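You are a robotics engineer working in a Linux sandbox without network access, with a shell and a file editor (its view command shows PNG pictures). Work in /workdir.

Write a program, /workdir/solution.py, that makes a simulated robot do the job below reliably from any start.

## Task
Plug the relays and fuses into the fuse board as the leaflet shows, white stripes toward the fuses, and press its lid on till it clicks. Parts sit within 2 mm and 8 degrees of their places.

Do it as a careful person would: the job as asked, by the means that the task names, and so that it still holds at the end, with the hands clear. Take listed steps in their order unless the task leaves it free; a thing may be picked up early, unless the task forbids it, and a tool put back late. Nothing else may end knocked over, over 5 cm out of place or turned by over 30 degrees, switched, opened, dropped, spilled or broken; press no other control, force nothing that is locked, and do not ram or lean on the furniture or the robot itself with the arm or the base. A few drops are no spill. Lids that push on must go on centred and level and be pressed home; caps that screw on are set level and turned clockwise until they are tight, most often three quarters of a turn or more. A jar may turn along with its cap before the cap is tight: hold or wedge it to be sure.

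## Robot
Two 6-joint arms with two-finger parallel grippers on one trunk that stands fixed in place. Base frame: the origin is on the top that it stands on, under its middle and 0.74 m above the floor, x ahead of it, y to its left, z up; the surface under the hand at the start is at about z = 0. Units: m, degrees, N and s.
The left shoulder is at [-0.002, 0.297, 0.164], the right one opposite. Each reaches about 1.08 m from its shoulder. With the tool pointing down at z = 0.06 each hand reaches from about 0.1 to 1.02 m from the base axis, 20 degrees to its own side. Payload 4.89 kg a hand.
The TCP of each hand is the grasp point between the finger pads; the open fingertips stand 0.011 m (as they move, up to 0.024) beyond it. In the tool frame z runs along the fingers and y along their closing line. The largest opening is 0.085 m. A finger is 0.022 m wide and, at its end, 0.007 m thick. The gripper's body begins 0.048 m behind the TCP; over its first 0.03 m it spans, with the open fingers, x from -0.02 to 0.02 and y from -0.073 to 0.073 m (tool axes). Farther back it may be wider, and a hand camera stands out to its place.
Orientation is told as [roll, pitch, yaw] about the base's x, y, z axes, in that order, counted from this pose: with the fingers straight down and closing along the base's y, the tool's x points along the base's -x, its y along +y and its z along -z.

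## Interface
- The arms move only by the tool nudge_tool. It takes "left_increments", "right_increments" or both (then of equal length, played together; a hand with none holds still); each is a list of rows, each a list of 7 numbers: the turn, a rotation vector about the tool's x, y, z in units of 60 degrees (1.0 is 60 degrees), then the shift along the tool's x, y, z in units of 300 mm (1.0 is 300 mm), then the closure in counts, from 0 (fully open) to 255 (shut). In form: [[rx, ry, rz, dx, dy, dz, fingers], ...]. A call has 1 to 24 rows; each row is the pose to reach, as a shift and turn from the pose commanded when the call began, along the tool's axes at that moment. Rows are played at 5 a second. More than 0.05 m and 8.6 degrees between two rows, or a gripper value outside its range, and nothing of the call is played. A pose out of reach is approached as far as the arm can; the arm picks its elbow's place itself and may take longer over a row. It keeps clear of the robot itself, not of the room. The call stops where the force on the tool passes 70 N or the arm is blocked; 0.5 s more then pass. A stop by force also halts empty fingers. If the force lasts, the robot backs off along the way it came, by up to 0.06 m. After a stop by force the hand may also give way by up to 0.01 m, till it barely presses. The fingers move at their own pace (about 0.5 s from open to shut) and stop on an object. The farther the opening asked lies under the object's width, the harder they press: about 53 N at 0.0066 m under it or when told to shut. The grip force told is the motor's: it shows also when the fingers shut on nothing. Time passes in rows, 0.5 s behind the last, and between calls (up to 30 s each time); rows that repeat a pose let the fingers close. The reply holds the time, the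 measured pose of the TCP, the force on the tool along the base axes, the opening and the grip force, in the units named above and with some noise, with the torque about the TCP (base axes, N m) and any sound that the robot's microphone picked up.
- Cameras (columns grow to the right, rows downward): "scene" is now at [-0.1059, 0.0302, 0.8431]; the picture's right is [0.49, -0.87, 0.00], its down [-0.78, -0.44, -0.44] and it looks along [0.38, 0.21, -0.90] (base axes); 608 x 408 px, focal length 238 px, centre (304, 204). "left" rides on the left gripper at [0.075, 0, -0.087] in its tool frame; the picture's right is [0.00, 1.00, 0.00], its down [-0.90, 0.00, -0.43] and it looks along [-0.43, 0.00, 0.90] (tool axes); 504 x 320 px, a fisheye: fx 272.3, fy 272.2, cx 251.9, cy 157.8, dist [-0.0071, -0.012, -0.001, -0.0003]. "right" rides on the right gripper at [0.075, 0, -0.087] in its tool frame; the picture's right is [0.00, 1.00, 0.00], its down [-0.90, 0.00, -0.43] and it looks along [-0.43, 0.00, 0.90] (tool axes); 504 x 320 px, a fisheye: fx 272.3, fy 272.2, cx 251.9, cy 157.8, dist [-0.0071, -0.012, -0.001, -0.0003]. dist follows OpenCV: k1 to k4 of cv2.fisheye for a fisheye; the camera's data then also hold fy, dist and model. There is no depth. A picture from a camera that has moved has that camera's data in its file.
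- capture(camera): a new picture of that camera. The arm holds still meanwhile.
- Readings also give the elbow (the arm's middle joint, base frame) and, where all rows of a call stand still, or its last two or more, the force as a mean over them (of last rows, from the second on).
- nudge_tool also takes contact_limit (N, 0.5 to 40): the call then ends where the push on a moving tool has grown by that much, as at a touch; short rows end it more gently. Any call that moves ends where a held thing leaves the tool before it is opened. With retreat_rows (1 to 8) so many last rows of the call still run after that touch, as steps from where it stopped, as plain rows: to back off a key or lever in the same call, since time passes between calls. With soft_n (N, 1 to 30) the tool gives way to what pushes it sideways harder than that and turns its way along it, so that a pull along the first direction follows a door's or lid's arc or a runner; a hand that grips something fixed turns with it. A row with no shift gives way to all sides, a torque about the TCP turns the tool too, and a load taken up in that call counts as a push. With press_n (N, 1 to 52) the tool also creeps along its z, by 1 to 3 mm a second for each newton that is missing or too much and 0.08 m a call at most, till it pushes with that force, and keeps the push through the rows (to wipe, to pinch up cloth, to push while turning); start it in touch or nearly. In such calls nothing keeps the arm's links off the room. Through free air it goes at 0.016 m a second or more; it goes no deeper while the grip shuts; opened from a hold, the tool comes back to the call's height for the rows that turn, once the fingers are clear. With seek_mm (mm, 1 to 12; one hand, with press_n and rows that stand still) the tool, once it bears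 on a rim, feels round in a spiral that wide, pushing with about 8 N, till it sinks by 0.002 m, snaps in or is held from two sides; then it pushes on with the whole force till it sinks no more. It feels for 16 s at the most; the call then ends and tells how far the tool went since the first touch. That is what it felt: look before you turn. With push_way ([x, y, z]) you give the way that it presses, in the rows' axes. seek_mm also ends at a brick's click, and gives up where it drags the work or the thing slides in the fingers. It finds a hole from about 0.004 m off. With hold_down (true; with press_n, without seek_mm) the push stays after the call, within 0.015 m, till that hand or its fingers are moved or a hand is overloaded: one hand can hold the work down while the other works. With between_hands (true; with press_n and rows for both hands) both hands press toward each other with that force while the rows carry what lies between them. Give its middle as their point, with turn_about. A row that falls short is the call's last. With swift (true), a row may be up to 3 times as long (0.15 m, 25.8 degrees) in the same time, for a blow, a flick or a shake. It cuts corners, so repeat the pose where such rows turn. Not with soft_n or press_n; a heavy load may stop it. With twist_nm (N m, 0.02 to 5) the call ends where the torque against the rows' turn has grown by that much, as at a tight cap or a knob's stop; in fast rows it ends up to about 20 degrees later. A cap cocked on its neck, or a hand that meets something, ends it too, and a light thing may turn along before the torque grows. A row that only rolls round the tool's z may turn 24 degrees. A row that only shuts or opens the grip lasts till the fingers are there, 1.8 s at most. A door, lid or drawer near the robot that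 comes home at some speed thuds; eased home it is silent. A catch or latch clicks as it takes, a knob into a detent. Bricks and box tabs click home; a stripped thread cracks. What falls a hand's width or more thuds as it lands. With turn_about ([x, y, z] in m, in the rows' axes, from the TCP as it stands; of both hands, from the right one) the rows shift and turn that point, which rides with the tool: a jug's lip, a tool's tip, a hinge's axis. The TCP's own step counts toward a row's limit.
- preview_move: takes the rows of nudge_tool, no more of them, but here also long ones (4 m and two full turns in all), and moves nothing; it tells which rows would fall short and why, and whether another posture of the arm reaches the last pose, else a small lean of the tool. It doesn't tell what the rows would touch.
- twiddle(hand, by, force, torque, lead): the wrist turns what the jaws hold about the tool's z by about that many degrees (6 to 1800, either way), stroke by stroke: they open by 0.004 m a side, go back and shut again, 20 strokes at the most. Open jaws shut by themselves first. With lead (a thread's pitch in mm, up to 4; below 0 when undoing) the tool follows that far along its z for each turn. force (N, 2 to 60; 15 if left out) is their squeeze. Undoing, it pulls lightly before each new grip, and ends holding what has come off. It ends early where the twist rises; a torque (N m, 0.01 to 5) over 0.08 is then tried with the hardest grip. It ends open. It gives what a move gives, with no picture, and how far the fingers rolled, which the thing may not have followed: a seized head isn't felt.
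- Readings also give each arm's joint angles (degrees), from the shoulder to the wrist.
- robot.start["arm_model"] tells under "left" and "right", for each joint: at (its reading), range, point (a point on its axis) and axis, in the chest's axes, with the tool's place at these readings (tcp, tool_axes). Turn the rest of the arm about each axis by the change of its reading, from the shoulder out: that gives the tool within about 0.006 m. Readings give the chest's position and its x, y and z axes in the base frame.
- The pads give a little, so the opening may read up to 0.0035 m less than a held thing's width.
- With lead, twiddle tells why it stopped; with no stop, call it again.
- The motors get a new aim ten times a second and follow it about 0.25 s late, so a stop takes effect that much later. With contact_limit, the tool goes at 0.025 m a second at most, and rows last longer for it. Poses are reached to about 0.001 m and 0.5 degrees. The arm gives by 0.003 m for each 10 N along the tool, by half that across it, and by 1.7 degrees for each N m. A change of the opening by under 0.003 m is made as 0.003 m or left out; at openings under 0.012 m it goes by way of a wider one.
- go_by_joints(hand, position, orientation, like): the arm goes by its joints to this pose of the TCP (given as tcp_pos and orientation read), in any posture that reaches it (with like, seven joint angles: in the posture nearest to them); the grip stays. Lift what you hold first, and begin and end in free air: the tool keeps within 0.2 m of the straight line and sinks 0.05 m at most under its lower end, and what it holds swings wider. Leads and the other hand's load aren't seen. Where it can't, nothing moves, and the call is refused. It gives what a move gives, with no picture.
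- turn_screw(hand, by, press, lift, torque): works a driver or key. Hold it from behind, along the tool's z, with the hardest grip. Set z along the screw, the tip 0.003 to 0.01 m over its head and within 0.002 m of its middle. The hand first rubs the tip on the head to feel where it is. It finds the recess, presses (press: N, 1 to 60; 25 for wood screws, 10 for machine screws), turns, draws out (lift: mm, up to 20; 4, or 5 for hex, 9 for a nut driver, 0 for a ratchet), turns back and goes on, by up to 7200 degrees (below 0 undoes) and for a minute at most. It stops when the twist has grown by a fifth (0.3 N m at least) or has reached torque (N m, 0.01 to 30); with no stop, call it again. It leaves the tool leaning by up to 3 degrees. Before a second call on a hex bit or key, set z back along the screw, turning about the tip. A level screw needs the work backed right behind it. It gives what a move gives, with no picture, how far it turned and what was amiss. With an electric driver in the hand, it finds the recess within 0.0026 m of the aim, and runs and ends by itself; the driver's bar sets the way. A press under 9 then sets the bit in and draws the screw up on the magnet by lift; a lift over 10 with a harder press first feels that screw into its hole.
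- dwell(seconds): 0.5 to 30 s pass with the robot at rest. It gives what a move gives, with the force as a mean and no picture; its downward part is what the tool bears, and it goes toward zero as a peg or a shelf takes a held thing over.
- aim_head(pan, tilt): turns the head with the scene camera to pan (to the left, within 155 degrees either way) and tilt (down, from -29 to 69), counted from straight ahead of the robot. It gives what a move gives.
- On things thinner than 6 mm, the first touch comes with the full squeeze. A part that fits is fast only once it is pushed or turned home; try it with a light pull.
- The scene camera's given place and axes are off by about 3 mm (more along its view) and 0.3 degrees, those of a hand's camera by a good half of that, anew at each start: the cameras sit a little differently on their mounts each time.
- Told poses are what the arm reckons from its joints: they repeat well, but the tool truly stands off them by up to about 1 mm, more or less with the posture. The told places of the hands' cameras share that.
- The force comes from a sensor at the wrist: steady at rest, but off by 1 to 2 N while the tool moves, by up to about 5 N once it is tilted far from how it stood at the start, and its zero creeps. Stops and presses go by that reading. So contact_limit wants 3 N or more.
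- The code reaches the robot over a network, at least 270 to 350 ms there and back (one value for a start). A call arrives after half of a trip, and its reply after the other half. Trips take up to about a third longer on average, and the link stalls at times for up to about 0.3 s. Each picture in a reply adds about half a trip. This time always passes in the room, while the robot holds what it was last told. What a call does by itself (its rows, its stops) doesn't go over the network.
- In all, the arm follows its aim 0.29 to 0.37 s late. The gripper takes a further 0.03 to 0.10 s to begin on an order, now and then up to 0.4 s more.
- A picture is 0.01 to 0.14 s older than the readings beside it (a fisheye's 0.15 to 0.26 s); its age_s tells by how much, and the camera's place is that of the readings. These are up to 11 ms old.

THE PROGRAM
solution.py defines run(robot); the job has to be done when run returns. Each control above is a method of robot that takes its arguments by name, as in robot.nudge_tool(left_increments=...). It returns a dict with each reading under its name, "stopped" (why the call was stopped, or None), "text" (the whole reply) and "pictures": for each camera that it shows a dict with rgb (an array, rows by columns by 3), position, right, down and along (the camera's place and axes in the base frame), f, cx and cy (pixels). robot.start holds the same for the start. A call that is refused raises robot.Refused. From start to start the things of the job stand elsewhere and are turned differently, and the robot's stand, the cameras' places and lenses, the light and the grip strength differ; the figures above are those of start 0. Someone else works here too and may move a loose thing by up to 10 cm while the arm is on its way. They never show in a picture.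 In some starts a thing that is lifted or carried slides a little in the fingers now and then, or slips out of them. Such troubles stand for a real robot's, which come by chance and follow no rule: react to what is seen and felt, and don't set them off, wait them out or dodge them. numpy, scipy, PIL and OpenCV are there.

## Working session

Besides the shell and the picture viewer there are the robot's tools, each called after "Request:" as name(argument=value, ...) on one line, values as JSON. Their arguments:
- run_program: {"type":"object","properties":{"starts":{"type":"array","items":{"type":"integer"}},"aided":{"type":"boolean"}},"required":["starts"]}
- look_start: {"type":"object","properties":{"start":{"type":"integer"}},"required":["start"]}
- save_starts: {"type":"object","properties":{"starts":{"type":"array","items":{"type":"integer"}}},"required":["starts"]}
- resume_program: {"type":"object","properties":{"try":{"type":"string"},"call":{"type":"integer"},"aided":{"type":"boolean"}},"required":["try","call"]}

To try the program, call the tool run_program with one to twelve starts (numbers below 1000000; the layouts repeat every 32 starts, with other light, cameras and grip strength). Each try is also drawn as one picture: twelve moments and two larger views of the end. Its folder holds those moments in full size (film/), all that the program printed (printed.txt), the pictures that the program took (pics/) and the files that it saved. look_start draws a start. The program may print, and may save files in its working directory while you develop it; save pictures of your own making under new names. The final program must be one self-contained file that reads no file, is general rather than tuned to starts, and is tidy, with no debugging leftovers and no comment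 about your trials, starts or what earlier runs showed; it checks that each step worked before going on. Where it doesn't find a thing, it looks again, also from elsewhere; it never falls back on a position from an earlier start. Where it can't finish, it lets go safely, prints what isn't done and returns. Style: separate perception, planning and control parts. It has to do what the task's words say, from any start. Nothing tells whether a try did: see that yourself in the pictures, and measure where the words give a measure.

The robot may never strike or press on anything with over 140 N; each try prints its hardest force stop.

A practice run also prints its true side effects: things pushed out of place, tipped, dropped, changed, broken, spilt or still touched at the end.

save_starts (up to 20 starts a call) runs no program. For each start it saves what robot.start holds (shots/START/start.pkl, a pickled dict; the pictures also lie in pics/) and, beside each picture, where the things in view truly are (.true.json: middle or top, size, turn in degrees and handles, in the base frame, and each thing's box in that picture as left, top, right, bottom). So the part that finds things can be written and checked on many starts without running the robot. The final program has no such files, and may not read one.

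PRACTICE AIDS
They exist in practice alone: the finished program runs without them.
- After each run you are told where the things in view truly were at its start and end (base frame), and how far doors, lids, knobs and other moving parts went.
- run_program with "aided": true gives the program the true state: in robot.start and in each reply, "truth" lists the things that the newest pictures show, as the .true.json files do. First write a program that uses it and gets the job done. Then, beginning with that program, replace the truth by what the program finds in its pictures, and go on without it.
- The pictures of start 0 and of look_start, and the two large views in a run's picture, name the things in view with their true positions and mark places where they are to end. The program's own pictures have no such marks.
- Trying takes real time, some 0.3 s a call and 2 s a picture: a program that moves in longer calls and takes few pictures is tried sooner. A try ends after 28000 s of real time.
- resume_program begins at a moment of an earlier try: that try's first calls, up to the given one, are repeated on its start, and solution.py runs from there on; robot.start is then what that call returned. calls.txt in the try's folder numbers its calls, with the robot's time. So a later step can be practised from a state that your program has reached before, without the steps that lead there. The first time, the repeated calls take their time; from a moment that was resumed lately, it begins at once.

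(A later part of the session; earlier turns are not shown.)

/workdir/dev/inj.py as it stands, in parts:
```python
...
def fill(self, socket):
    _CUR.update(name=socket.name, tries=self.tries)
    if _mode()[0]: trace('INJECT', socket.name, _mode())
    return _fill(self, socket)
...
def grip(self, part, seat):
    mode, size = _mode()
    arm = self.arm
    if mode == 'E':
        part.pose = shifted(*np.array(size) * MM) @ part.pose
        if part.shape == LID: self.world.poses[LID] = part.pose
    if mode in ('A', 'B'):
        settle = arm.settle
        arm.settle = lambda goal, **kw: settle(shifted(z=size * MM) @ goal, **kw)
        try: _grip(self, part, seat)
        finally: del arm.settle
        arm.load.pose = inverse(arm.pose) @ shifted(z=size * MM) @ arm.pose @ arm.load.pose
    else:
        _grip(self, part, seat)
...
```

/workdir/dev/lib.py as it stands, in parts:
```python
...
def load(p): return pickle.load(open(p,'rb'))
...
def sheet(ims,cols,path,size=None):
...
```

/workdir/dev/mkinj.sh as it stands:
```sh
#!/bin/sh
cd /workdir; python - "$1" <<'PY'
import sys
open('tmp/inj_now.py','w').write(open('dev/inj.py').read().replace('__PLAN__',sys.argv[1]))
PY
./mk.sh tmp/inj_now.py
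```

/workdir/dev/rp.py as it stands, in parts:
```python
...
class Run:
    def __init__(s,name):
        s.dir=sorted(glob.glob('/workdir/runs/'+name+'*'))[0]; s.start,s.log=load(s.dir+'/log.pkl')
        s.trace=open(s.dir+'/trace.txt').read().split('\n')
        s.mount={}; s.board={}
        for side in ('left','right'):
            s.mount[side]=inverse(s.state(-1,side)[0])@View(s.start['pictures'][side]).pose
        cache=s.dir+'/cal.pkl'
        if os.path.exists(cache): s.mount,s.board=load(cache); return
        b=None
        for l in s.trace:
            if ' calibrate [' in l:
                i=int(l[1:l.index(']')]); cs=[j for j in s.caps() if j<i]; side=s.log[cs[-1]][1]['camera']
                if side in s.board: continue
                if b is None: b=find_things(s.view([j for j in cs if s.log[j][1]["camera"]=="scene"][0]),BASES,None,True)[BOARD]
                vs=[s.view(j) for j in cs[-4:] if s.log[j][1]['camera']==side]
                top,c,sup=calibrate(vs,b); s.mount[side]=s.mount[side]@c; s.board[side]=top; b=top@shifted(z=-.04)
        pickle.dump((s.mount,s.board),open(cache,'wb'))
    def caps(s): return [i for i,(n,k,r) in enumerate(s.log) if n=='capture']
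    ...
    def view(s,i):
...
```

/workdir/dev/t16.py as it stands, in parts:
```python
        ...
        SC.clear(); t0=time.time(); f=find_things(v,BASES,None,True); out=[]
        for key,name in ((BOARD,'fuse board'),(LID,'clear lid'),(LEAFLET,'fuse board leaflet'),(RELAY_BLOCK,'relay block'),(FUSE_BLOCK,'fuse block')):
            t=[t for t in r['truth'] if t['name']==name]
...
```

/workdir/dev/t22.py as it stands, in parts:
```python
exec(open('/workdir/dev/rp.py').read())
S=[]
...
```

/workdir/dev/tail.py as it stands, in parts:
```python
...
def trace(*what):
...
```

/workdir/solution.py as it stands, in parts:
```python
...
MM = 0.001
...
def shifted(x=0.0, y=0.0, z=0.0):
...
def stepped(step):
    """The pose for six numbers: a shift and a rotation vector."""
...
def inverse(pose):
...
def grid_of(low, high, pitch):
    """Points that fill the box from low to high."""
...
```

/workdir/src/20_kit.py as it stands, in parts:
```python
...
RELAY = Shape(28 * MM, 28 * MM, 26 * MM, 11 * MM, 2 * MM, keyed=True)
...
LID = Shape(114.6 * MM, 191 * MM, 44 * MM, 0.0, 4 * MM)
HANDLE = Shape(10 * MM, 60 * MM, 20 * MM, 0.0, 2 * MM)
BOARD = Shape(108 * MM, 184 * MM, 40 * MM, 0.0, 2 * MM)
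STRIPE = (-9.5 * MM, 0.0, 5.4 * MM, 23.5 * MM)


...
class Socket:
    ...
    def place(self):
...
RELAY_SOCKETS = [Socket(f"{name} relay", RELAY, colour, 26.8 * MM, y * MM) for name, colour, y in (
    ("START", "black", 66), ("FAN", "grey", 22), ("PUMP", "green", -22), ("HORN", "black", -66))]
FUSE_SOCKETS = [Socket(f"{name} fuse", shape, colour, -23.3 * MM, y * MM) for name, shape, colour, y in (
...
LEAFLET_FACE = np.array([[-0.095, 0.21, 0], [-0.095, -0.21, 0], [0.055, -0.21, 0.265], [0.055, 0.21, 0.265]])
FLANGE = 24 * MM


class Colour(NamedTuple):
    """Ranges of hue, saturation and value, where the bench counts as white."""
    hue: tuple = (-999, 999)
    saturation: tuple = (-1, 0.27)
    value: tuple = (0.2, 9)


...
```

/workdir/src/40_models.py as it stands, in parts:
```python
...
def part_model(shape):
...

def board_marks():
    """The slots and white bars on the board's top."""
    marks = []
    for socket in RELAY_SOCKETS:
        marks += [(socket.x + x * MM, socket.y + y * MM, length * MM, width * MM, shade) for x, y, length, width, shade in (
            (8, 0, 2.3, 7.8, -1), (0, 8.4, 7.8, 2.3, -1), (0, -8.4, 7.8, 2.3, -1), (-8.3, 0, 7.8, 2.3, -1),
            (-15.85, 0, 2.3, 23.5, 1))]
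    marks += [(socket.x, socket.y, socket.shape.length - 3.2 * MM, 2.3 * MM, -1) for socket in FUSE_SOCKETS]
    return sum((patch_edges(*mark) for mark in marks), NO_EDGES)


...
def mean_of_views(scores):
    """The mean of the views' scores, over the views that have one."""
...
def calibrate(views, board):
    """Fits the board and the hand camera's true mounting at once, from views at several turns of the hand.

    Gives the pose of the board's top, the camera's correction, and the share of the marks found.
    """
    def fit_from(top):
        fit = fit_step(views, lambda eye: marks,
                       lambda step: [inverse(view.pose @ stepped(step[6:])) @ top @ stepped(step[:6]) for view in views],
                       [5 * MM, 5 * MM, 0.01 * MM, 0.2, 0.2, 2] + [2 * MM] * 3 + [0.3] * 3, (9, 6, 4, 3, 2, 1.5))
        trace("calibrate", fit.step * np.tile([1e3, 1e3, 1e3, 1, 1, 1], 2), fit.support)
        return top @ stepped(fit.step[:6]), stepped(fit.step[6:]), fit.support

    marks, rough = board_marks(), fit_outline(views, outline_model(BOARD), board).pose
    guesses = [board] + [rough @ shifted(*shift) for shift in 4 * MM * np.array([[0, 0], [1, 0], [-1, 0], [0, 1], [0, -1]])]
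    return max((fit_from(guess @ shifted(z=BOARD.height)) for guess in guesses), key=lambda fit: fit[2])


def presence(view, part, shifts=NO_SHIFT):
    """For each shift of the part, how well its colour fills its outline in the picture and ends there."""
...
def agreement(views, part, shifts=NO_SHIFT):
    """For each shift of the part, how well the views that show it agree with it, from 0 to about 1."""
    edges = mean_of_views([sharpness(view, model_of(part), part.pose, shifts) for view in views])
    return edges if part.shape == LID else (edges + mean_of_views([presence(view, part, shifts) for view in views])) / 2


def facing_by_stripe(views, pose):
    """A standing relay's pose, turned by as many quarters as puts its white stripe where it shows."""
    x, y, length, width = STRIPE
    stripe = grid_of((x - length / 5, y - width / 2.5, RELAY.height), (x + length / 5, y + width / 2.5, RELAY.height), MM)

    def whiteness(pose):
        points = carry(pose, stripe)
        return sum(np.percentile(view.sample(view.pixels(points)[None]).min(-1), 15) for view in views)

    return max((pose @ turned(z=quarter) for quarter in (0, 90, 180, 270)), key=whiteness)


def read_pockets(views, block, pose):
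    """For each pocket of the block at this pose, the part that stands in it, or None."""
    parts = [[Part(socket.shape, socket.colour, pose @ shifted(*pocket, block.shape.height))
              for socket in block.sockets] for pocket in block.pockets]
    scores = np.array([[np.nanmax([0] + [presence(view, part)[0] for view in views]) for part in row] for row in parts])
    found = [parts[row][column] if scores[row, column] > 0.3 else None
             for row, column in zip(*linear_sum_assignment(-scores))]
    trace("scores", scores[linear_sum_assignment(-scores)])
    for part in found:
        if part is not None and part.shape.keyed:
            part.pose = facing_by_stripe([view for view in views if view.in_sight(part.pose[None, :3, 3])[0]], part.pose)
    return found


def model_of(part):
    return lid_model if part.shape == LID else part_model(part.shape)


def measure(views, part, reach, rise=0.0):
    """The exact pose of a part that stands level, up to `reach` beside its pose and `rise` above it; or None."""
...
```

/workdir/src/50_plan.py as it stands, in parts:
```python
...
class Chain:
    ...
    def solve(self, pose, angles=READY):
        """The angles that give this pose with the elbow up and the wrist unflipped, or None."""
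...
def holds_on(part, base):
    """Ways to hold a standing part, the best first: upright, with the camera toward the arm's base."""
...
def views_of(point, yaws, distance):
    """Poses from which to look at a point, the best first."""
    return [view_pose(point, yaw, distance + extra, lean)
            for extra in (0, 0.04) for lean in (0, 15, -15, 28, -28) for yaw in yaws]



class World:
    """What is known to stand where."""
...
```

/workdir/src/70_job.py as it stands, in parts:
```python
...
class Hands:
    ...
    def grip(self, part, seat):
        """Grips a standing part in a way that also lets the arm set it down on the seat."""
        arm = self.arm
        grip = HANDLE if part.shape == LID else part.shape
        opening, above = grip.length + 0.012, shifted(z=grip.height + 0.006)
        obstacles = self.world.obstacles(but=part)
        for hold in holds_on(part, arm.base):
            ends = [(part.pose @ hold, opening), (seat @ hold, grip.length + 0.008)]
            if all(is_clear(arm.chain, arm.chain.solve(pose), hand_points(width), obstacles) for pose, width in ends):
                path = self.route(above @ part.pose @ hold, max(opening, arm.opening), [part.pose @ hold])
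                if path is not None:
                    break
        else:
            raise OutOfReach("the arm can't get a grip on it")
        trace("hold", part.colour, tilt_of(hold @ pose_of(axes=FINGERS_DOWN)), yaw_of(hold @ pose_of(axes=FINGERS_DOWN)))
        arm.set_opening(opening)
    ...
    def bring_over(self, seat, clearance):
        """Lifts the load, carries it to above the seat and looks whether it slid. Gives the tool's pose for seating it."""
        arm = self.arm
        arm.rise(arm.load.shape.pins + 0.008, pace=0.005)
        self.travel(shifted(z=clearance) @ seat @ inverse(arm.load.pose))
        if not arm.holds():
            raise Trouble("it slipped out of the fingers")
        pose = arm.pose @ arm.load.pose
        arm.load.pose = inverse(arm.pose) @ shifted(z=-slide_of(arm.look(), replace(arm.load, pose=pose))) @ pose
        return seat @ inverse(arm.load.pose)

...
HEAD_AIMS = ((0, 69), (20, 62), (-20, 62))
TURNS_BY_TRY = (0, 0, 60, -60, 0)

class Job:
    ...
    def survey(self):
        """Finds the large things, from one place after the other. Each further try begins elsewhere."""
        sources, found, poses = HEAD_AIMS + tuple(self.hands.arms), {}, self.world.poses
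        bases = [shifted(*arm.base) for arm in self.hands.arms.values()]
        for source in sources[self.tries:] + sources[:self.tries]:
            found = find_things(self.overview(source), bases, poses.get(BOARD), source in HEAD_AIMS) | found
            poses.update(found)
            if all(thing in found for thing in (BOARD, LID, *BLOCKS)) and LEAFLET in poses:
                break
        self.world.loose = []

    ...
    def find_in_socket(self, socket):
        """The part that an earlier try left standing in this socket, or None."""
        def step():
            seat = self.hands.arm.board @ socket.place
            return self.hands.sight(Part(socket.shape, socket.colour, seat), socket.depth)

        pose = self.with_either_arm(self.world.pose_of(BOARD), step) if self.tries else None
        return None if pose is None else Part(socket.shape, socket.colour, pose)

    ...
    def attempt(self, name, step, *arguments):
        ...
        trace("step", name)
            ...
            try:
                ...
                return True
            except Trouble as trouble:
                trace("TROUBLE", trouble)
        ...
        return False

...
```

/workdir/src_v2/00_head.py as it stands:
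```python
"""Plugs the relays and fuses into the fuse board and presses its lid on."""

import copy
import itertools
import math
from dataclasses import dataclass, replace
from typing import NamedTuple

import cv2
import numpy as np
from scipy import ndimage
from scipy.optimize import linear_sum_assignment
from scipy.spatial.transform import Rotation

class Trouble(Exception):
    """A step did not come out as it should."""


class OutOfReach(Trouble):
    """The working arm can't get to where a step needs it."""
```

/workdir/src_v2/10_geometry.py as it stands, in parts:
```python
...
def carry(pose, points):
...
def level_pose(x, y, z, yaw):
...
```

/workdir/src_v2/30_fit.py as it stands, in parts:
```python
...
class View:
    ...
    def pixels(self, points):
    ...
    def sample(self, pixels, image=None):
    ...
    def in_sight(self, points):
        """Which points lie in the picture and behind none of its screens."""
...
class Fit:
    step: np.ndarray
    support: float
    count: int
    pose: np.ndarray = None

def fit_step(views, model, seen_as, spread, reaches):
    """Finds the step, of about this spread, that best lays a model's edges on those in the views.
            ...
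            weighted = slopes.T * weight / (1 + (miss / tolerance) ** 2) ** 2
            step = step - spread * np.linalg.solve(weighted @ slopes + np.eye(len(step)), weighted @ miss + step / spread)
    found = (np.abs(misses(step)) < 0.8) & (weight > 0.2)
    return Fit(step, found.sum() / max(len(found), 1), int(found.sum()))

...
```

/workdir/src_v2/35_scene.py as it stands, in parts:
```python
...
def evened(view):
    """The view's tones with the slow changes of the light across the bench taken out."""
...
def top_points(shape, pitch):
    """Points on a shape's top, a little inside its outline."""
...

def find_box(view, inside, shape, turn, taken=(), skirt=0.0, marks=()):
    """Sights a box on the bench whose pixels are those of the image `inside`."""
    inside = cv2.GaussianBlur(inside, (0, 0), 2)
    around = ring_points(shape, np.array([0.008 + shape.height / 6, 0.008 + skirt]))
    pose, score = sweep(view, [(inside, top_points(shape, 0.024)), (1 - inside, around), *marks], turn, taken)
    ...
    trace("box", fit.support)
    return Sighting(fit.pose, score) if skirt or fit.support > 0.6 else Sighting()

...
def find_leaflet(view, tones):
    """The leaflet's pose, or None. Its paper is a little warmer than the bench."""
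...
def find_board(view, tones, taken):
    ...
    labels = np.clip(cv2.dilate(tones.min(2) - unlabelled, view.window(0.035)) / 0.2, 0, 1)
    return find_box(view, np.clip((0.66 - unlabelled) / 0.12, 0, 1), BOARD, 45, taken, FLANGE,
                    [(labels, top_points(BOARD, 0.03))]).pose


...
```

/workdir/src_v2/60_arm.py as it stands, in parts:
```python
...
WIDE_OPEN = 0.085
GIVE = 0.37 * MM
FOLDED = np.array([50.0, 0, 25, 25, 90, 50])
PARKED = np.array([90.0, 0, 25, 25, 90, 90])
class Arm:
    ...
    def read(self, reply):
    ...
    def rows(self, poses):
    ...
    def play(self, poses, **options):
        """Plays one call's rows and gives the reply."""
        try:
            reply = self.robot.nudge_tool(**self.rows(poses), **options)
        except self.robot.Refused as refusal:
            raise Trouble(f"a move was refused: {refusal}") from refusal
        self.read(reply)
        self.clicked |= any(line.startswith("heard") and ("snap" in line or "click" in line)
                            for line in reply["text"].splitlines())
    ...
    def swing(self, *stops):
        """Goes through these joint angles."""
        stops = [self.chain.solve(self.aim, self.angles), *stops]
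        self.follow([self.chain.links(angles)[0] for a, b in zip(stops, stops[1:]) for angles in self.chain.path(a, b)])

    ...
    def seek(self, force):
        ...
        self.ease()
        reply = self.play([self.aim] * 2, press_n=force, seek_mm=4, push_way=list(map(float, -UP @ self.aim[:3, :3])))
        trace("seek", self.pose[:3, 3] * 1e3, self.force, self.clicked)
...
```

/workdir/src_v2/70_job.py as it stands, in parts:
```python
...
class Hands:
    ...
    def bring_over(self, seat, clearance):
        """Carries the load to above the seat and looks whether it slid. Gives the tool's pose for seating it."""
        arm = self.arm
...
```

```bash
cd /workdir && cp -r src src_v3a && python - <<'EOF'
import re
def sub(path, old, new, count=1):
    s=open('src/'+path).read()
    assert s.count(old)>=1, (path, old)
    if count==1: assert s.count(old)==1, (path, old, s.count(old))
    open('src/'+path,'w').write(s.replace(old,new))

sub('00_head.py','''"""Plugs the relays and fuses into the fuse board and presses its lid on."""
''','''"""Plugs the relays and fuses into the fuse board and presses its lid on.

The head's camera finds the board, the lid and the two blocks of parts; the hand cameras measure them
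closely. Each part is gripped, carried over its socket, felt in and pushed till it clicks, and is then
looked at in its place. After any trouble the hand is freed and the bench is looked over anew.
"""
''')
sub('00_head.py','import Rotation\n\nclass','import Rotation\n\n\nclass')

sub('20_kit.py','STRIPE = (-9.5 * MM, 0.0, 5.4 * MM, 23.5 * MM)\n',
 'BOARD_FLANGE = 24 * MM\nSTRIPE = (-9.5 * MM, 0.0, 5.4 * MM, 23.5 * MM)  # on a relay\'s top: x, y, length, width\n')
sub('20_kit.py','FLANGE = 24 * MM\n\n\nclass Colour','\n\nclass Colour')
sub('20_kit.py','''    ("START", "black", 66)''','''    ("START", "black", 66)''')

sub('30_fit.py','''            step = step - spread * np.linalg.solve(weighted @ slopes + np.eye(len(step)), weighted @ miss + step / spread)
''','''            stiffness = weighted @ slopes + np.eye(len(step))
            step = step - spread * np.linalg.solve(stiffness, weighted @ miss + step / spread)
''')
sub('30_fit.py','''    support: float
    count: int
''','''    support: float
''')
sub('30_fit.py','max(len(found), 1), int(found.sum()))','max(len(found), 1))')

sub('35_scene.py','''def find_box(view, inside, shape, turn, taken=(), skirt=0.0, marks=()):
    """Sights a box on the bench whose pixels are those of the image `inside`."""
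''','''def find_box(view, inside, shape, turn, taken, marks=(), flange=0.0, support=0.6):
    """Sights a box on the bench whose pixels are those of the image `inside`.

    Marks are further probes, and `support` is the share of its outline that has to show.
    """
''')
sub('35_scene.py','0.008 + skirt]','0.008 + flange]')
sub('35_scene.py','if skirt or fit.support > 0.6 else','if fit.support >= support else')
sub('35_scene.py','''    return find_box(view, np.clip((0.66 - unlabelled) / 0.12, 0, 1), BOARD, 45, taken, FLANGE,
                    [(labels, top_points(BOARD, 0.03))]).pose
''','''    return find_box(view, np.clip((0.66 - unlabelled) / 0.12, 0, 1), BOARD, 45, taken,
                    marks=[(labels, top_points(BOARD, 0.03))], flange=BOARD_FLANGE, support=0).pose
''')

sub('40_models.py','''    marks = []
    for socket in RELAY_SOCKETS:
        marks += [(socket.x + x * MM, socket.y + y * MM, length * MM, width * MM, shade) for x, y, length, width, shade in (
            (8, 0, 2.3, 7.8, -1), (0, 8.4, 7.8, 2.3, -1), (0, -8.4, 7.8, 2.3, -1), (-8.3, 0, 7.8, 2.3, -1),
            (-15.85, 0, 2.3, 23.5, 1))]
''','''    slots_and_bar = ((8, 0, 2.3, 7.8, -1), (0, 8.4, 7.8, 2.3, -1), (0, -8.4, 7.8, 2.3, -1), (-8.3, 0, 7.8, 2.3, -1),
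                     (-15.85, 0, 2.3, 23.5, 1))
    marks = [(socket.x + x * MM, socket.y + y * MM, length * MM, width * MM, shade)
             for socket in RELAY_SOCKETS for x, y, length, width, shade in slots_and_bar]
''')
sub('40_models.py','''        fit = fit_step(views, lambda eye: marks,
                       lambda step: [inverse(view.pose @ stepped(step[6:])) @ top @ stepped(step[:6]) for view in views],
                       [5 * MM, 5 * MM, 0.01 * MM, 0.2, 0.2, 2] + [2 * MM] * 3 + [0.3] * 3, (9, 6, 4, 3, 2, 1.5))
''','''        def seen_as(step):
            return [inverse(view.pose @ stepped(step[6:])) @ top @ stepped(step[:6]) for view in views]

        board_spread, camera_spread = [5 * MM, 5 * MM, 0.01 * MM, 0.2, 0.2, 2], [2 * MM] * 3 + [0.3] * 3
        fit = fit_step(views, lambda eye: marks, seen_as, board_spread + camera_spread, (9, 6, 4, 3, 2, 1.5))
''')
sub('40_models.py','''    guesses = [board] + [rough @ shifted(*shift) for shift in 4 * MM * np.array([[0, 0], [1, 0], [-1, 0], [0, 1], [0, -1]])]
''','''    guesses = [board] + [rough @ shifted(x * MM, y * MM) for x, y in ((0, 0), (4, 0), (-4, 0), (0, 4), (0, -4))]
''')
sub('40_models.py','''    return edges if part.shape == LID else (edges + mean_of_views([presence(view, part, shifts) for view in views])) / 2
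''','''    if part.shape == LID:
        return edges
    return (edges + mean_of_views([presence(view, part, shifts) for view in views])) / 2
''')
sub('40_models.py','''    stripe = grid_of((x - length / 5, y - width / 2.5, RELAY.height), (x + length / 5, y + width / 2.5, RELAY.height), MM)
''','''    middle, core = np.array([x, y, RELAY.height]), np.array([length / 5, width / 2.5, 0])
    stripe = grid_of(middle - core, middle + core, MM)
''')
sub('40_models.py','''            part.pose = facing_by_stripe([view for view in views if view.in_sight(part.pose[None, :3, 3])[0]], part.pose)
''','''            showing = [view for view in views if view.in_sight(part.pose[None, :3, 3])[0]]
            part.pose = facing_by_stripe(showing, part.pose)
''')
sub('40_models.py','''def model_of(part):
    return lid_model if part.shape == LID else part_model(part.shape)


''','')
sub('40_models.py','''def board_marks():''','''def model_of(part):
    return lid_model if part.shape == LID else part_model(part.shape)


def board_marks():''')

sub('50_plan.py','for yaw in yaws]\n\n\n\nclass','for yaw in yaws]\n\n\nclass')

sub('60_arm.py','''        try:
            reply = self.robot.nudge_tool(**self.rows(poses), **options)
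        except self.robot.Refused as refusal:
            raise Trouble(f"a move was refused: {refusal}") from refusal
''','''        reply = self.robot.nudge_tool(**self.rows(poses), **options)
''')
sub('60_arm.py','''        stops = [self.chain.solve(self.aim, self.angles), *stops]
''','''        start = self.chain.solve(self.aim, self.angles)
        stops = [self.angles if start is None else start, *stops]
''')
sub('60_arm.py','        reply = self.play([self.aim] * 2, press_n','        self.play([self.aim] * 2, press_n')
sub('60_arm.py','GIVE = 0.37 * MM\n','GIVE = 0.37 * MM  # of the arm, for each newton along the tool\n')

sub('70_job.py','''        grip = HANDLE if part.shape == LID else part.shape
        opening, above = grip.length + 0.012, shifted(z=grip.height + 0.006)
        obstacles = self.world.obstacles(but=part)
        for hold in holds_on(part, arm.base):
''','''        grip = HANDLE if part.shape == LID else part.shape
        above, obstacles = shifted(z=grip.height + 0.006), self.world.obstacles(but=part)
        for opening, hold in itertools.product((grip.length + 0.012, grip.length + 0.008), holds_on(part, arm.base)):
''')
sub('70_job.py','''        """Lifts the load, carries it to above the seat and looks whether it slid. Gives the tool's pose for seating it."""''',
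 '''        """Carries the load to above the seat and looks whether it slid. Gives the tool's pose for seating it."""''')
sub('70_job.py','TURNS_BY_TRY = (0, 0, 60, -60, 0)','LOOK_TURNS = (0, 0, 60, -60, 0)  # one for each attempt at a step')
sub('70_job.py','TURNS_BY_TRY','LOOK_TURNS',2)
sub('70_job.py','self.tries','self.retries',2)
sub('70_job.py','''        for self.retries in range(len(LOOK_TURNS)):
''','''        for retries in range(len(LOOK_TURNS)):
            self.retries = retries
''')
sub('70_job.py','except Trouble as trouble:','except (Trouble, self.robot.Refused) as trouble:')
sub('70_job.py','Each further try begins elsewhere.','Each further attempt begins elsewhere.')
sub('70_job.py','The part that an earlier try left standing in this socket, or None.','The part that a broken-off attempt has left standing in this socket, or None.')
EOF
sed -i 's/self.tries/self.retries/' dev/inj.py
cat > mk.sh <<'EOF'
#!/bin/sh
cd /workdir
python - "$@" <<'PY'
import glob,sys,ast
final = sys.argv[1:] == ['final']
parts=[open(f).read().strip('\n') for f in sorted(glob.glob('src/*.py')) if not (final and 'trace' in f)]
text='\n\n\n'.join(parts)+'\n'
if final:
    text=''.join(l for l in text.splitlines(True) if not l.lstrip().startswith('trace('))
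else:
    text+=''.join(open(f).read() for f in ['dev/tail.py']+sys.argv[1:])
ast.parse(text); open('solution.py','w').write(text)
PY
EOF
./mk.sh final; awk 'length>120{print FILENAME": "FNR": "length}' solution.py; grep -n "trace\|\.count" solution.py; wc -l solution.py; head -20 dev/lib.py
```

```text
1457 solution.py
import glob,pickle,sys,os
_src=''.join(open(f).read() for f in sorted(glob.glob('/workdir/src/*.py')))
exec(compile(_src,'all','exec'))
np.set_printoptions(precision=3,suppress=True,linewidth=170)
def load(p): return pickle.load(open(p,'rb'))
def pic(p):
    d=load(p if p.endswith('.pkl') else p+'.pkl'); return list(d['pictures'].values())[0]
def draw(view,edges,pose,sc=4,box=None,gain=1.3):
    e=edges.where(view.in_sight(carry(pose,edges.point))); px=view.pixels(carry(pose,e.point))
    if box is None:
        lo=np.maximum(px.min(0).astype(int)-15,0); hi=px.max(0).astype(int)+15
    else: lo,hi=np.array(box[:2]),np.array(box[2:])
    im=(255*(view.rgb[lo[1]:hi[1],lo[0]:hi[0],::-1]/255)**(1/gain)).astype(np.uint8)
    im=cv2.resize(im,None,fx=sc,fy=sc,interpolation=cv2.INTER_CUBIC)
    for p in ((px-lo+0.5)*sc-0.5): cv2.circle(im,(int(round(p[0]*16)),int(round(p[1]*16))),14,(255,0,255),-1,cv2.LINE_AA,4)
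    return im[::-1,::-1].copy() if view.bend is not None else im
def sheet(ims,cols,path,size=None):
    h=max(i.shape[0] for i in ims); w=max(i.shape[1] for i in ims)
    if size: w,h=size; ims=[cv2.resize(i,None,fx=min(w/i.shape[1],h/i.shape[0])*.999,fy=min(w/i.shape[1],h/i.shape[0])*.999,interpolation=cv2.INTER_AREA) for i in ims]
    ims=[np.pad(i,((0,h-i.shape[0]),(0,w-i.shape[1]),(0,0))) for i in ims]
```

```bash
cd /workdir && ls shots | tr '\n' ' '; ls shots/3 shots/3/pics; python -c "
import json
d=json.load(open('shots/3/pics/000_scene.true.json')); print(json.dumps(d)[:1500])"
```

```text
0 1 10 11 12 13 14 15 16 17 18 19 2 3 4 5 6 7 8 9 shots/3:
pics
start.pkl

shots/3/pics:
000_left.json
000_left.png
000_left.true.json
000_right.json
000_right.png
000_right.true.json
000_scene.json
000_scene.png
000_scene.true.json
{"time_s": 0.0, "things": [{"name": "large blue fuse", "centre": [0.226, -0.232, 0.022], "size": [0.009, 0.029, 0.034], "yaw": -73.0, "tilt": 0, "foot_top_z": [0.005, 0.04], "box": [393, 189, 401, 201]}, {"name": "large yellow fuse", "centre": [0.272, -0.179, 0.022], "size": [0.009, 0.029, 0.034], "yaw": -73.0, "tilt": 0, "foot_top_z": [0.005, 0.04], "box": [374, 172, 381, 185]}, {"name": "large red fuse", "centre": [0.204, -0.16, 0.022], "size": [0.009, 0.029, 0.034], "yaw": -73.0, "tilt": 0, "foot_top_z": [0.005, 0.04], "box": [367, 195, 374, 207]}, {"name": "large green fuse", "centre": [0.294, -0.251, 0.022], "size": [0.009, 0.029, 0.034], "yaw": -73.0, "tilt": 0, "foot_top_z": [0.005, 0.04], "box": [399, 167, 407, 179]}, {"name": "large orange fuse", "centre": [0.215, -0.196, 0.022], "size": [0.009, 0.029, 0.034], "yaw": -73.0, "tilt": 0, "foot_top_z": [0.005, 0.04], "box": [380, 192, 387, 204]}, {"name": "small yellow fuse", "centre": [0.283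, -0.215, 0.021], "size": [0.005, 0.019, 0.019], "yaw": -73.0, "tilt": 0, "foot_top_z": [0.012, 0.03]}, {"name": "small red fuse", "centre": [0.237, -0.269, 0.021], "size": [0.005, 0.019, 0.019], "yaw": -73.0, "tilt": 0, "foot_top_z": [0.012, 0.03]}, {"name": "small blue fuse", "centre": [0.261, -0.142, 0.021], "size": [0.005, 0.019, 0.019], "yaw": -73.0, "tilt": 0, "foot_top_z": [0.012, 0.03]}, {"name": "black relay", "centre": [0.007, 0.2, 0.026], "size": [0.028, 0.028, 0.037], "yaw": -97.0, "tilt": 0, "foot_top_z": [0.007, 0.044],
```

```bash
cd /workdir && cat > dev/t24.py <<'EOF'
exec(open('/workdir/dev/rp.py').read())
seen={}
for d in sorted(glob.glob('/workdir/runs/02[234]_*'))+sorted(glob.glob('/workdir/runs/019_*')):
    n=int(d.split('start')[-1])%32
    if n in seen: continue
    r=Run.__new__(Run); r.dir=d; r.start,r.log=load(d+'/log.pkl')
    cs=[i for i in r.caps() if r.log[i][1]['camera']=='scene']
    acc=[]
    for i in cs[:3]:
        v=r.view(i)
        t=[t for t in r.log[i][2]['truth'] if 'board leaflet' in t['name']]
        if not t: continue
        t=t[0]; pose=level_pose(t['centre'][0],t['centre'][1],0,t['yaw']+90)
        u,w=np.meshgrid(np.linspace(0,1,320),np.linspace(1,0,230))
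        F=LEAFLET_FACE; P=F[0]+u[...,None]*(F[1]-F[0])+w[...,None]*(F[3]-F[0])
        acc.append(v.sample(v.pixels(carry(pose,P))))
    if not acc: continue
    im=np.mean(acc,0); im=np.clip(im/np.percentile(im,90)*235,0,255).astype(np.uint8)[...,::-1].copy()
    cv2.putText(im,str(n),(150,18),0,0.6,(0,0,255),2); seen[n]=im
sheet([seen[k] for k in sorted(seen)],5,'/workdir/tmp/leaflets.png')
print(sorted(seen))
EOF
python dev/t24.py
```

```text
Traceback (most recent call last):
  File "/workdir/dev/t24.py", line 20, in <module>
    sheet([seen[k] for k in sorted(seen)],5,'/workdir/tmp/leaflets.png')
    ~~~~~^^^^^^^^^^^^^^^^^^^^^^^^^^^^^^^^^^^^^^^^^^^^^^^^^^^^^^^^^^^^^^^
  File "<string>", line 18, in sheet
ValueError: max() iterable argument is empty
```

View /workdir/tmp/leaflets.png

```text
The path /workdir/tmp/leaflets.png does not exist. Please provide a valid path.
```

```bash
cd /workdir && python - <<'EOF'
s=open('dev/t24.py').read()
s=s.replace("""        t=[t for t in r.log[i][2]['truth'] if 'board leaflet' in t['name']]
        if not t: continue
        t=t[0]; pose=level_pose(t['centre'][0],t['centre'][1],0,t['yaw']+90)
""","""        pose=find_leaflet(v,evened(v))
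        if pose is None: continue
""").replace("cs[:3]","cs[:1]")
open('dev/t24.py','w').write(s)
EOF
python dev/t24.py
```

```text
[0, 1, 2, 3, 4, 5, 6, 7, 8, 9, 10, 11, 12, 13, 14, 15, 16, 17, 18, 19]
```

View /workdir/tmp/leaflets.png

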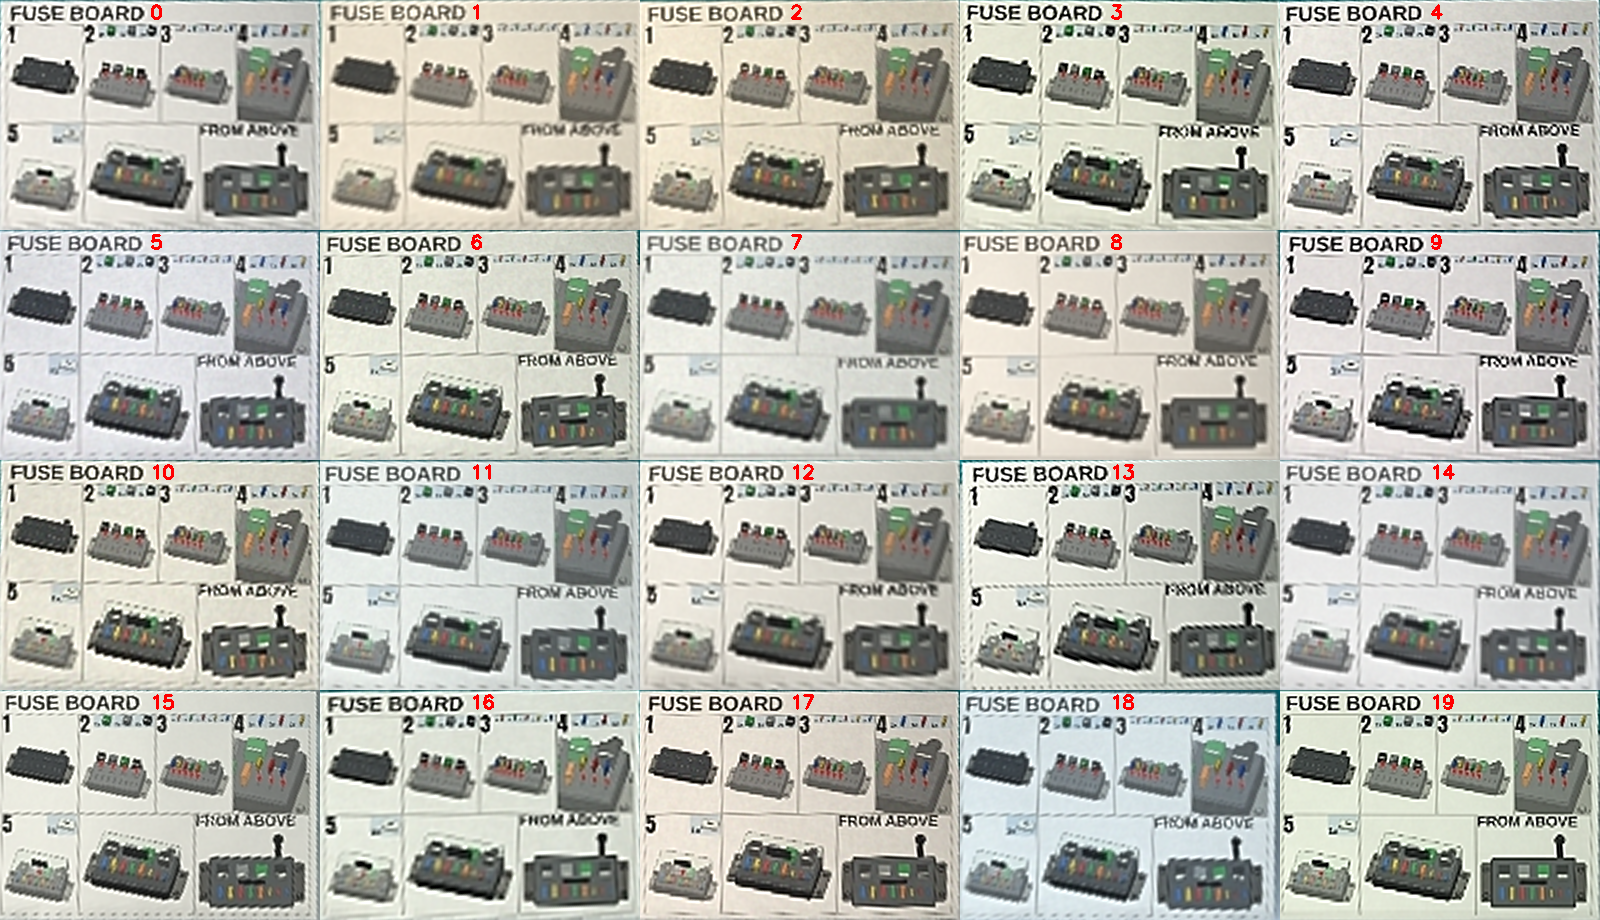

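```bash
cd /workdir && dev/mkinj.sh "{'START relay':('C',(0,-6.5,0)),'PUMP relay':('E',(12,9,0)),'large 40 A fuse':('C',(0,-7,0)),'large 20 A fuse':('D',4),'small 15 A fuse':('C',(-1,-6.5,0)),'small 20 A fuse':('E',(0,9,0)),'lid':('E',(40,-30,0))}"; grep -c "" solution.py
```

```text
1557
```

Request:
run_program(starts=[76,77], aided=true)

```text
start 76: the program ran to its end; ended at 1011 s after 469 calls; force stops 0; side effects: none; picture: runs/026_start76/film.png
truly, at the start (base frame, m): large blue fuse middle [0.037, -0.192, 0.022], turned -93.0 degrees; large yellow fuse middle [0.099, -0.158, 0.022], turned -93.0 degrees; large red fuse middle [0.041, -0.116, 0.022], turned -93.0 degrees; large green fuse middle [0.095, -0.233, 0.022], turned -93.0 degrees; large orange fuse middle [0.039, -0.154, 0.022], turned -93.0 degrees; black relay middle [0.024, 0.205, 0.026], turned -76.0 degrees; green relay middle [0.01, 0.264, 0.026], turned -76.0 degrees; black relay middle [0.082, 0.22, 0.026], turned -76.0 degrees; clear lid middle [0.27, 0.274, 0.032], turned -58.0 degrees; fuse board leaflet middle [0.39, -0.08, 0.133], turned -82.0 degrees
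truly, at the end (base frame, m): large blue fuse middle [0.157, 0.072, 0.044], turned -90.0 degrees; large yellow fuse middle [0.157, 0.049, 0.045], turned -90.0 degrees; large red fuse middle [0.157, 0.026, 0.045], turned -90.0 degrees; large green fuse middle [0.157, 0.003, 0.044], turned -90.0 degrees; large orange fuse middle [0.157, -0.02, 0.044], turned -90.0 degrees; small yellow fuse middle [0.157, -0.041, 0.043], turned -90.0 degrees; small red fuse middle [0.157, -0.06, 0.043], turned -90.0 degrees; small blue fuse middle [0.157, -0.079, 0.043], turned -90.0 degrees; black relay middle [0.207, 0.066, 0.048], turned -90.0 degrees; grey relay middle [0.207, 0.022, 0.048], turned -90.0 degrees; green relay middle [0.207, -0.022, 0.048], turned -90.0 degrees; black relay middle [0.207, -0.066, 0.048], turned -90.0 degrees; clear lid middle [0.18, 0.0, 0.064], turned -90.0 degrees

start 77: the program ran to its end; ended at 1135 s after 523 calls; force stops 0; side effects: none; picture: runs/026_start77/film.png
truly, at the start (base frame, m): large blue fuse middle [0.054, -0.199, 0.022], turned -62.0 degrees; large yellow fuse middle [0.089, -0.138, 0.022], turned -62.0 degrees; large red fuse middle [0.018, -0.132, 0.022], turned -62.0 degrees; large green fuse middle [0.125, -0.205, 0.022], turned -62.0 degrees; large orange fuse middle [0.036, -0.166, 0.022], turned -62.0 degrees; black relay middle [0.069, 0.154, 0.026], turned -92.0 degrees; grey relay middle [0.131, 0.212, 0.026], turned -92.0 degrees; green relay middle [0.071, 0.214, 0.026], turned -92.0 degrees; black relay middle [0.129, 0.152, 0.026], turned -92.0 degrees; clear lid middle [0.25, 0.258, 0.032], turned -85.0 degrees; fuse board leaflet middle [0.462, -0.125, 0.133], turned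 -70.0 degrees
truly, at the end (base frame, m): large blue fuse middle [0.157, 0.072, 0.044], turned -90.0 degrees; large yellow fuse middle [0.157, 0.049, 0.045], turned -90.0 degrees; large red fuse middle [0.157, 0.026, 0.044], turned -90.0 degrees; large green fuse middle [0.157, 0.003, 0.044], turned -90.0 degrees; large orange fuse middle [0.157, -0.02, 0.045], turned -90.0 degrees; small yellow fuse middle [0.157, -0.041, 0.043], turned -90.0 degrees; small red fuse middle [0.157, -0.06, 0.043], turned -90.0 degrees; small blue fuse middle [0.157, -0.079, 0.043], turned -90.0 degrees; black relay middle [0.207, 0.066, 0.048], turned -90.0 degrees; grey relay middle [0.207, 0.022, 0.048], turned -90.0 degrees; green relay middle [0.207, -0.022, 0.048], turned -90.0 degrees; black relay middle [0.207, -0.066, 0.048], turned -90.0 degrees; clear lid middle [0.18, 0.0, 0.064], turned -90.0 degrees
```

```bash
cd /workdir && for s in 76 77; do echo == $s; grep -v -E "settle|sweep|box |calibrate|scores|hold |parts|locate" runs/026_start$s/trace.txt | awk '/INJECT/{p=1} / step /{p=0} p' | cut -c1-130; done | head -220
```

```text
== 76
[6] INJECT START relay ('C', (0, -6.5, 0))
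[29] measure black [-0.03 -0.05 -0.   -0.   -0.    0.42] 0.820 0.691
[35] slide 0.0000 0.451
[37] push 12 0.300 [-1.54 -2.76 10.9 ] False
[38] push 22 0.0000 [-3.09 -5.14 21.13] False
[40] REPLY nudge_tool stopped in row 2 (right hand): it sank and bears again, or is held from two sides; the commanded pose is now
[40] seek [207.1  66.1  71.9] [-0.4  -0.7   9.62] True
[44] measure black [-0.35  0.13 -0.   -0.   -0.   -0.1 ] 0.906 0.491
[63] INJECT PUMP relay ('E', (12, 9, 0))
[67] measure green [-4.96 -2.76  0.   -0.   -0.   -0.59] 0.122 0.249
[67] TROUBLE it is no longer where it was
[93] measure green [-1.66 -1.28 11.    0.    0.    0.35] 0.185 0.116
[108] measure green [ 0.03 -0.13 -0.   -0.   -0.    0.07] 0.878 0.742
[114] slide 0.0000 0.744
[116] push 12 -2.700 [-0.55 -1.42  4.26] False
[117] push 22 -2.900 [-2.07 -2.99 14.27] False
[118] push 18 0.600 [-3.27 -4.64 22.46] True
[119] push 28 0.300 [-5.08 -7.01 30.6 ] True
[123] measure green [ 0.03  0.21  0.    0.   -0.    0.39] 0.770 0.755
[146] INJECT large 40 A fuse ('C', (0, -7, 0))
[157] measure orange [-0.06 -0.27 -0.   -0.   -0.   -0.38] 0.735 0.499
[163] slide 0.500 0.585
[165] push 12 -0.0000 [ 1.51  3.9  13.26] False
[166] push 22 0.0000 [-2.25  5.2  21.95] False
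[168] seek [158.3 -27.1  81.3] [-0.1   1.12  8.07] False
[168] TROUBLE it does not find its way in
[172] slide 1.000 0.491
[174] push 12 -5.300 [0.13 0.57 0.47] False
[175] push 2 0.1000 [0.23 1.5  4.57] False
[193] measure orange [-0.34 -1.43 12.7  -0.   -0.   -0.74] 0.268 0.146
[203] measure orange [-0.36 -0.7  -0.   -0.   -0.    0.19] 0.699 0.517
[209] slide 0.500 0.576
[211] push 12 -3.500 [0.21 0.13 2.81] False
[212] push 22 -4.900 [-0.73  2.46  9.6 ] False
[213] push 18 0.400 [-1.53  4.74 18.16] True
[217] measure orange [ 0.48 -0.39 -0.   -0.    0.    0.13] 0.771 0.645
[253] INJECT large 20 A fuse ('D', 4)
[257] measure yellow [ 0.01 -0.67 -0.   -0.   -0.   -0.35] 0.783 0.769
[263] slide 0.500 0.835
[265] push 0 1.000 [-0.17  1.31  5.06] False
[266] TROUBLE injected: let go early
[281] measure yellow [ 0.23 -0.18  9.77 -0.    0.    0.1 ] 0.768 0.860
[289] measure yellow [-0.23  0.15 -0.    0.   -0.    0.03] 0.783 0.763
[292] push 18 0.500 [ 0.8  -2.99 18.3 ] True
[296] measure yellow [ 0.75  0.63  0.    0.   -0.   -0.33] 0.639 0.694
[324] INJECT small 15 A fuse ('C', (-1, -6.5, 0))
[328] measure blue [ 0.26 -1.14 -0.   -0.    0.    0.09] 0.857 0.774
[334] slide 2.000 0.573
[336] push 12 -1.600 [-0.86  2.68  8.44] False
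[337] push 22 -0.1000 [-2.44  6.09 21.38] False
[339] REPLY nudge_tool stopped in row 2 (left hand): it sank and bears again, or is held from two sides; the commanded pose is now
[339] seek [156.7 -81.4  67. ] [-0.23  1.24  8.88] True
[343] measure blue [-0.02 -0.76 -0.   -0.   -0.    0.16] 0.918 0.756
[362] INJECT small 20 A fuse ('E', (0, 9, 0))
[366] measure yellow [-0.08 -4.14 -0.    0.   -0.    0.03] 0.286 0.307
[366] TROUBLE it is no longer where it was
[381] measure yellow [ 0.18  0.57  0.93 -0.    0.   -0.16] 0.263 0.143
[391] measure yellow [ 0.06 -0.22  0.   -0.    0.   -0.03] 0.837 0.755
[397] slide 0.500 0.727
[399] push 12 -0.900 [-1.03  2.78  9.77] False
[400] push 22 -2.100 [-1.98  5.03 17.83] False
[401] push 18 0.200 [-2.85  6.17 18.91] True
[405] measure yellow [ 0.4  -0.01 -0.   -0.    0.   -0.08] 0.857 0.599
[410] INJECT lid ('E', (40, -30, 0))
[422] measure lid [-3.44  0.12  0.    0.    0.    0.16] 0.0643 0.103
[422] TROUBLE it is no longer where it was
[437] measure lid [ 1.86 -0.59  5.   -0.    0.   -0.16] 0.186 0.189
[452] measure lid [ 0.16 -0.02  0.   -0.    0.   -0.01] 0.960 0.811
[458] slide -0.500 0.600
[460] push 12 -4.900 [-0.18  0.07 -1.14] False
[461] push 18 1.000 [-2.98 -4.5  20.62] False
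[462] push 28 0.200 [-6.61 -5.52 27.66] True
[466] measure lid [0.   0.16 0.   0.   0.   0.33] 0.747 0.606
== 77
[6] INJECT START relay ('C', (0, -6.5, 0))
[29] measure black [ 0.05 -0.02 -0.   -0.   -0.    0.14] 1.000 0.695
[35] slide 0.500 0.423
[37] push 12 0.300 [-1.32 -3.25 10.62] False
[38] push 22 0.0000 [-2.82 -5.99 20.82] False
[40] seek [206.9  59.8  82.9] [-0.06 -0.48  7.65] False
[40] TROUBLE it does not find its way in
[44] slide 0.500 0.669
[47] push 12 -5.800 [ 0.01 -0.07 -0.18] False
[48] push 2 0.200 [-0.31 -1.57  5.41] False
[77] measure black [-1.43  1.08  4.   -0.   -0.    0.66] 0.220 0.228
[92] measure black [ 0.09 -0.36  0.   -0.   -0.    0.69] 0.993 0.693
[98] slide 0.500 0.433
[100] push 12 -2.400 [-0.16 -1.01  4.85] False
[101] push 22 -2.600 [-2.14 -3.45 14.57] False
[102] push 18 2.400 [-3.47 -5.81 25.1 ] False
[103] push 28 0.1000 [-3.95 -6.5  25.44] True
[107] measure black [ 0.1   0.06 -0.   -0.    0.   -0.27] 0.950 0.471
[126] INJECT PUMP relay ('E', (12, 9, 0))
[130] measure green [-3.24  0.97 -0.   -0.    0.    0.4 ] 0.209 0.236
[130] TROUBLE it is no longer where it was
[145] measure green [-1.26  1.83  9.   -0.    0.   -0.39] 0.235 0.129
[155] measure green [-0.04 -0.13 -0.   -0.    0.   -0.37] 0.878 0.752
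[161] slide -0.500 0.716
[163] push 12 -2.200 [-0.64 -0.65  4.95] False
[164] push 22 -2.600 [-2.21 -3.03 14.32] False
[165] push 18 3.400 [-4.36 -5.98 27.88] False
[166] push 28 -0.200 [-4.32 -7.79 28.56] True
[170] measure green [ 0.1   0.41  0.   -0.    0.    0.4 ] 0.885 0.741
[194] INJECT large 40 A fuse ('C', (0, -7, 0))
[205] measure orange [-0.06 -0.33  0.    0.    0.    0.01] 0.735 0.677
[211] slide 0.500 0.612
[213] push 12 0.300 [-0.58  2.42 10.72] False
[214] push 22 -0.1000 [ 1.08  4.75 20.94] False
[216] seek [156.2 -26.5  81.4] [-0.13  0.12  8.08] False
[216] TROUBLE it does not find its way in
[220] slide 0.500 0.608
[222] push 12 -6.200 [ 0.01 -0.18  0.57] False
[223] push 2 0.1000 [0.1  1.01 6.4 ] False
[241] measure orange [-0.03 -0.94 12.7   0.   -0.    0.26] 0.278 0.140
[256] measure orange [ 0.63 -0.47 -0.   -0.   -0.    0.68] 0.783 0.688
[262] slide 1.000 0.607
[264] push 12 -3.500 [-0.53 -0.72  4.78] False
[265] push 22 -4.300 [-1.35  1.2  11.53] False
[266] push 18 0.400 [-2.3   4.04 20.38] True
[270] measure orange [ 0.1  -0.66  0.   -0.   -0.   -0.22] 0.892 0.677
[310] INJECT large 20 A fuse ('D', 4)
[314] measure yellow [-0.14 -0.48  0.    0.   -0.   -0.27] 0.843 0.792
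[320] slide 0.0000 0.859
[322] push 0 0.700 [-0.02 -0.44  2.91] False
[323] TROUBLE injected: let go early
[337] measure yellow [ 0.22 -0.47 10.75  0.    0.    0.81] 0.697 0.825
[341] measure yellow [ 0.16 -0.16 -0.    0.    0.   -0.07] 0.699 0.772
[344] push 18 1.500 [-1.41 -4.51 21.21] True
[345] push 28 1.400 [-2.61 -7.62 31.83] True
[349] measure yellow [ 0.58  0.15 -0.    0.   -0.    0.52] 0.627 0.719
[378] INJECT small 15 A fuse ('C', (-1, -6.5, 0))
[382] measure blue [-0.07 -0.62 -0.   -0.    0.   -0.28] 0.796 0.832
[388] slide 0.0000 0.696
[390] push 12 0.200 [-0.79  3.29 10.74] False
[391] push 22 0.0000 [-1.88  5.66 21.06] False
[393] REPLY nudge_tool stopped in row 2 (left hand): it sank and bears again, or is held from two sides; the commanded pose is now
[393] seek [156.5 -80.4  67.4] [-0.25  0.34  8.95] True
[397] measure blue [-0.73 -0.67  0.    0.    0.   -0.09] 0.816 0.787
[415] INJECT small 20 A fuse ('E', (0, 9, 0))
[419] measure yellow [-2.88 -3.06 -0.   -0.   -0.    0.08] 0.449 0.348
[419] TROUBLE it is no longer where it was
[434] measure yellow [-0.58  0.56  1.86  0.   -0.    0.01] 0.289 0.154
[449] measure yellow [-0.4  -0.29  0.   -0.   -0.    0.12] 0.592 0.614
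[457] slide -1.500 0.785
[459] push 12 -1.400 [-0.33  2.09 10.21] False
[460] push 22 -1.500 [-1.27  3.9  18.18] False
[461] push 18 0.200 [-0.11  5.64 17.96] True
[465] measure yellow [ 0.1  -0.81  0.   -0.    0.   -0.14] 0.939 0.805
[470] INJECT lid ('E', (40, -30, 0))
[481] measure lid [-2.29 -3.81 -0.    0.    0.   -0.2 ] 0.0000 0.0563
[481] TROUBLE it is no longer where it was
[496] measure lid [ 2.21 -0.94  3.   -0.    0.    0.07] 0.188 0.176
[506] measure lid [ 0.1  -0.3   0.   -0.    0.   -0.03] 0.975 0.808
[512] slide 0.0000 0.581
[514] push 12 -4.700 [ 0.35  0.34 -1.23] False
[515] push 18 0.800 [-2.8  -6.67 20.47] True
[516] push 28 0.800 [-4.12 -7.3  29.83] True
[520] measure lid [-0.59  0.01  0.   -0.   -0.    0.01] 0.665 0.563
```

```bash
cd /workdir && ./mk.sh && grep -c INJECT solution.py; cp -r src src_v3b
```

```text
0
```

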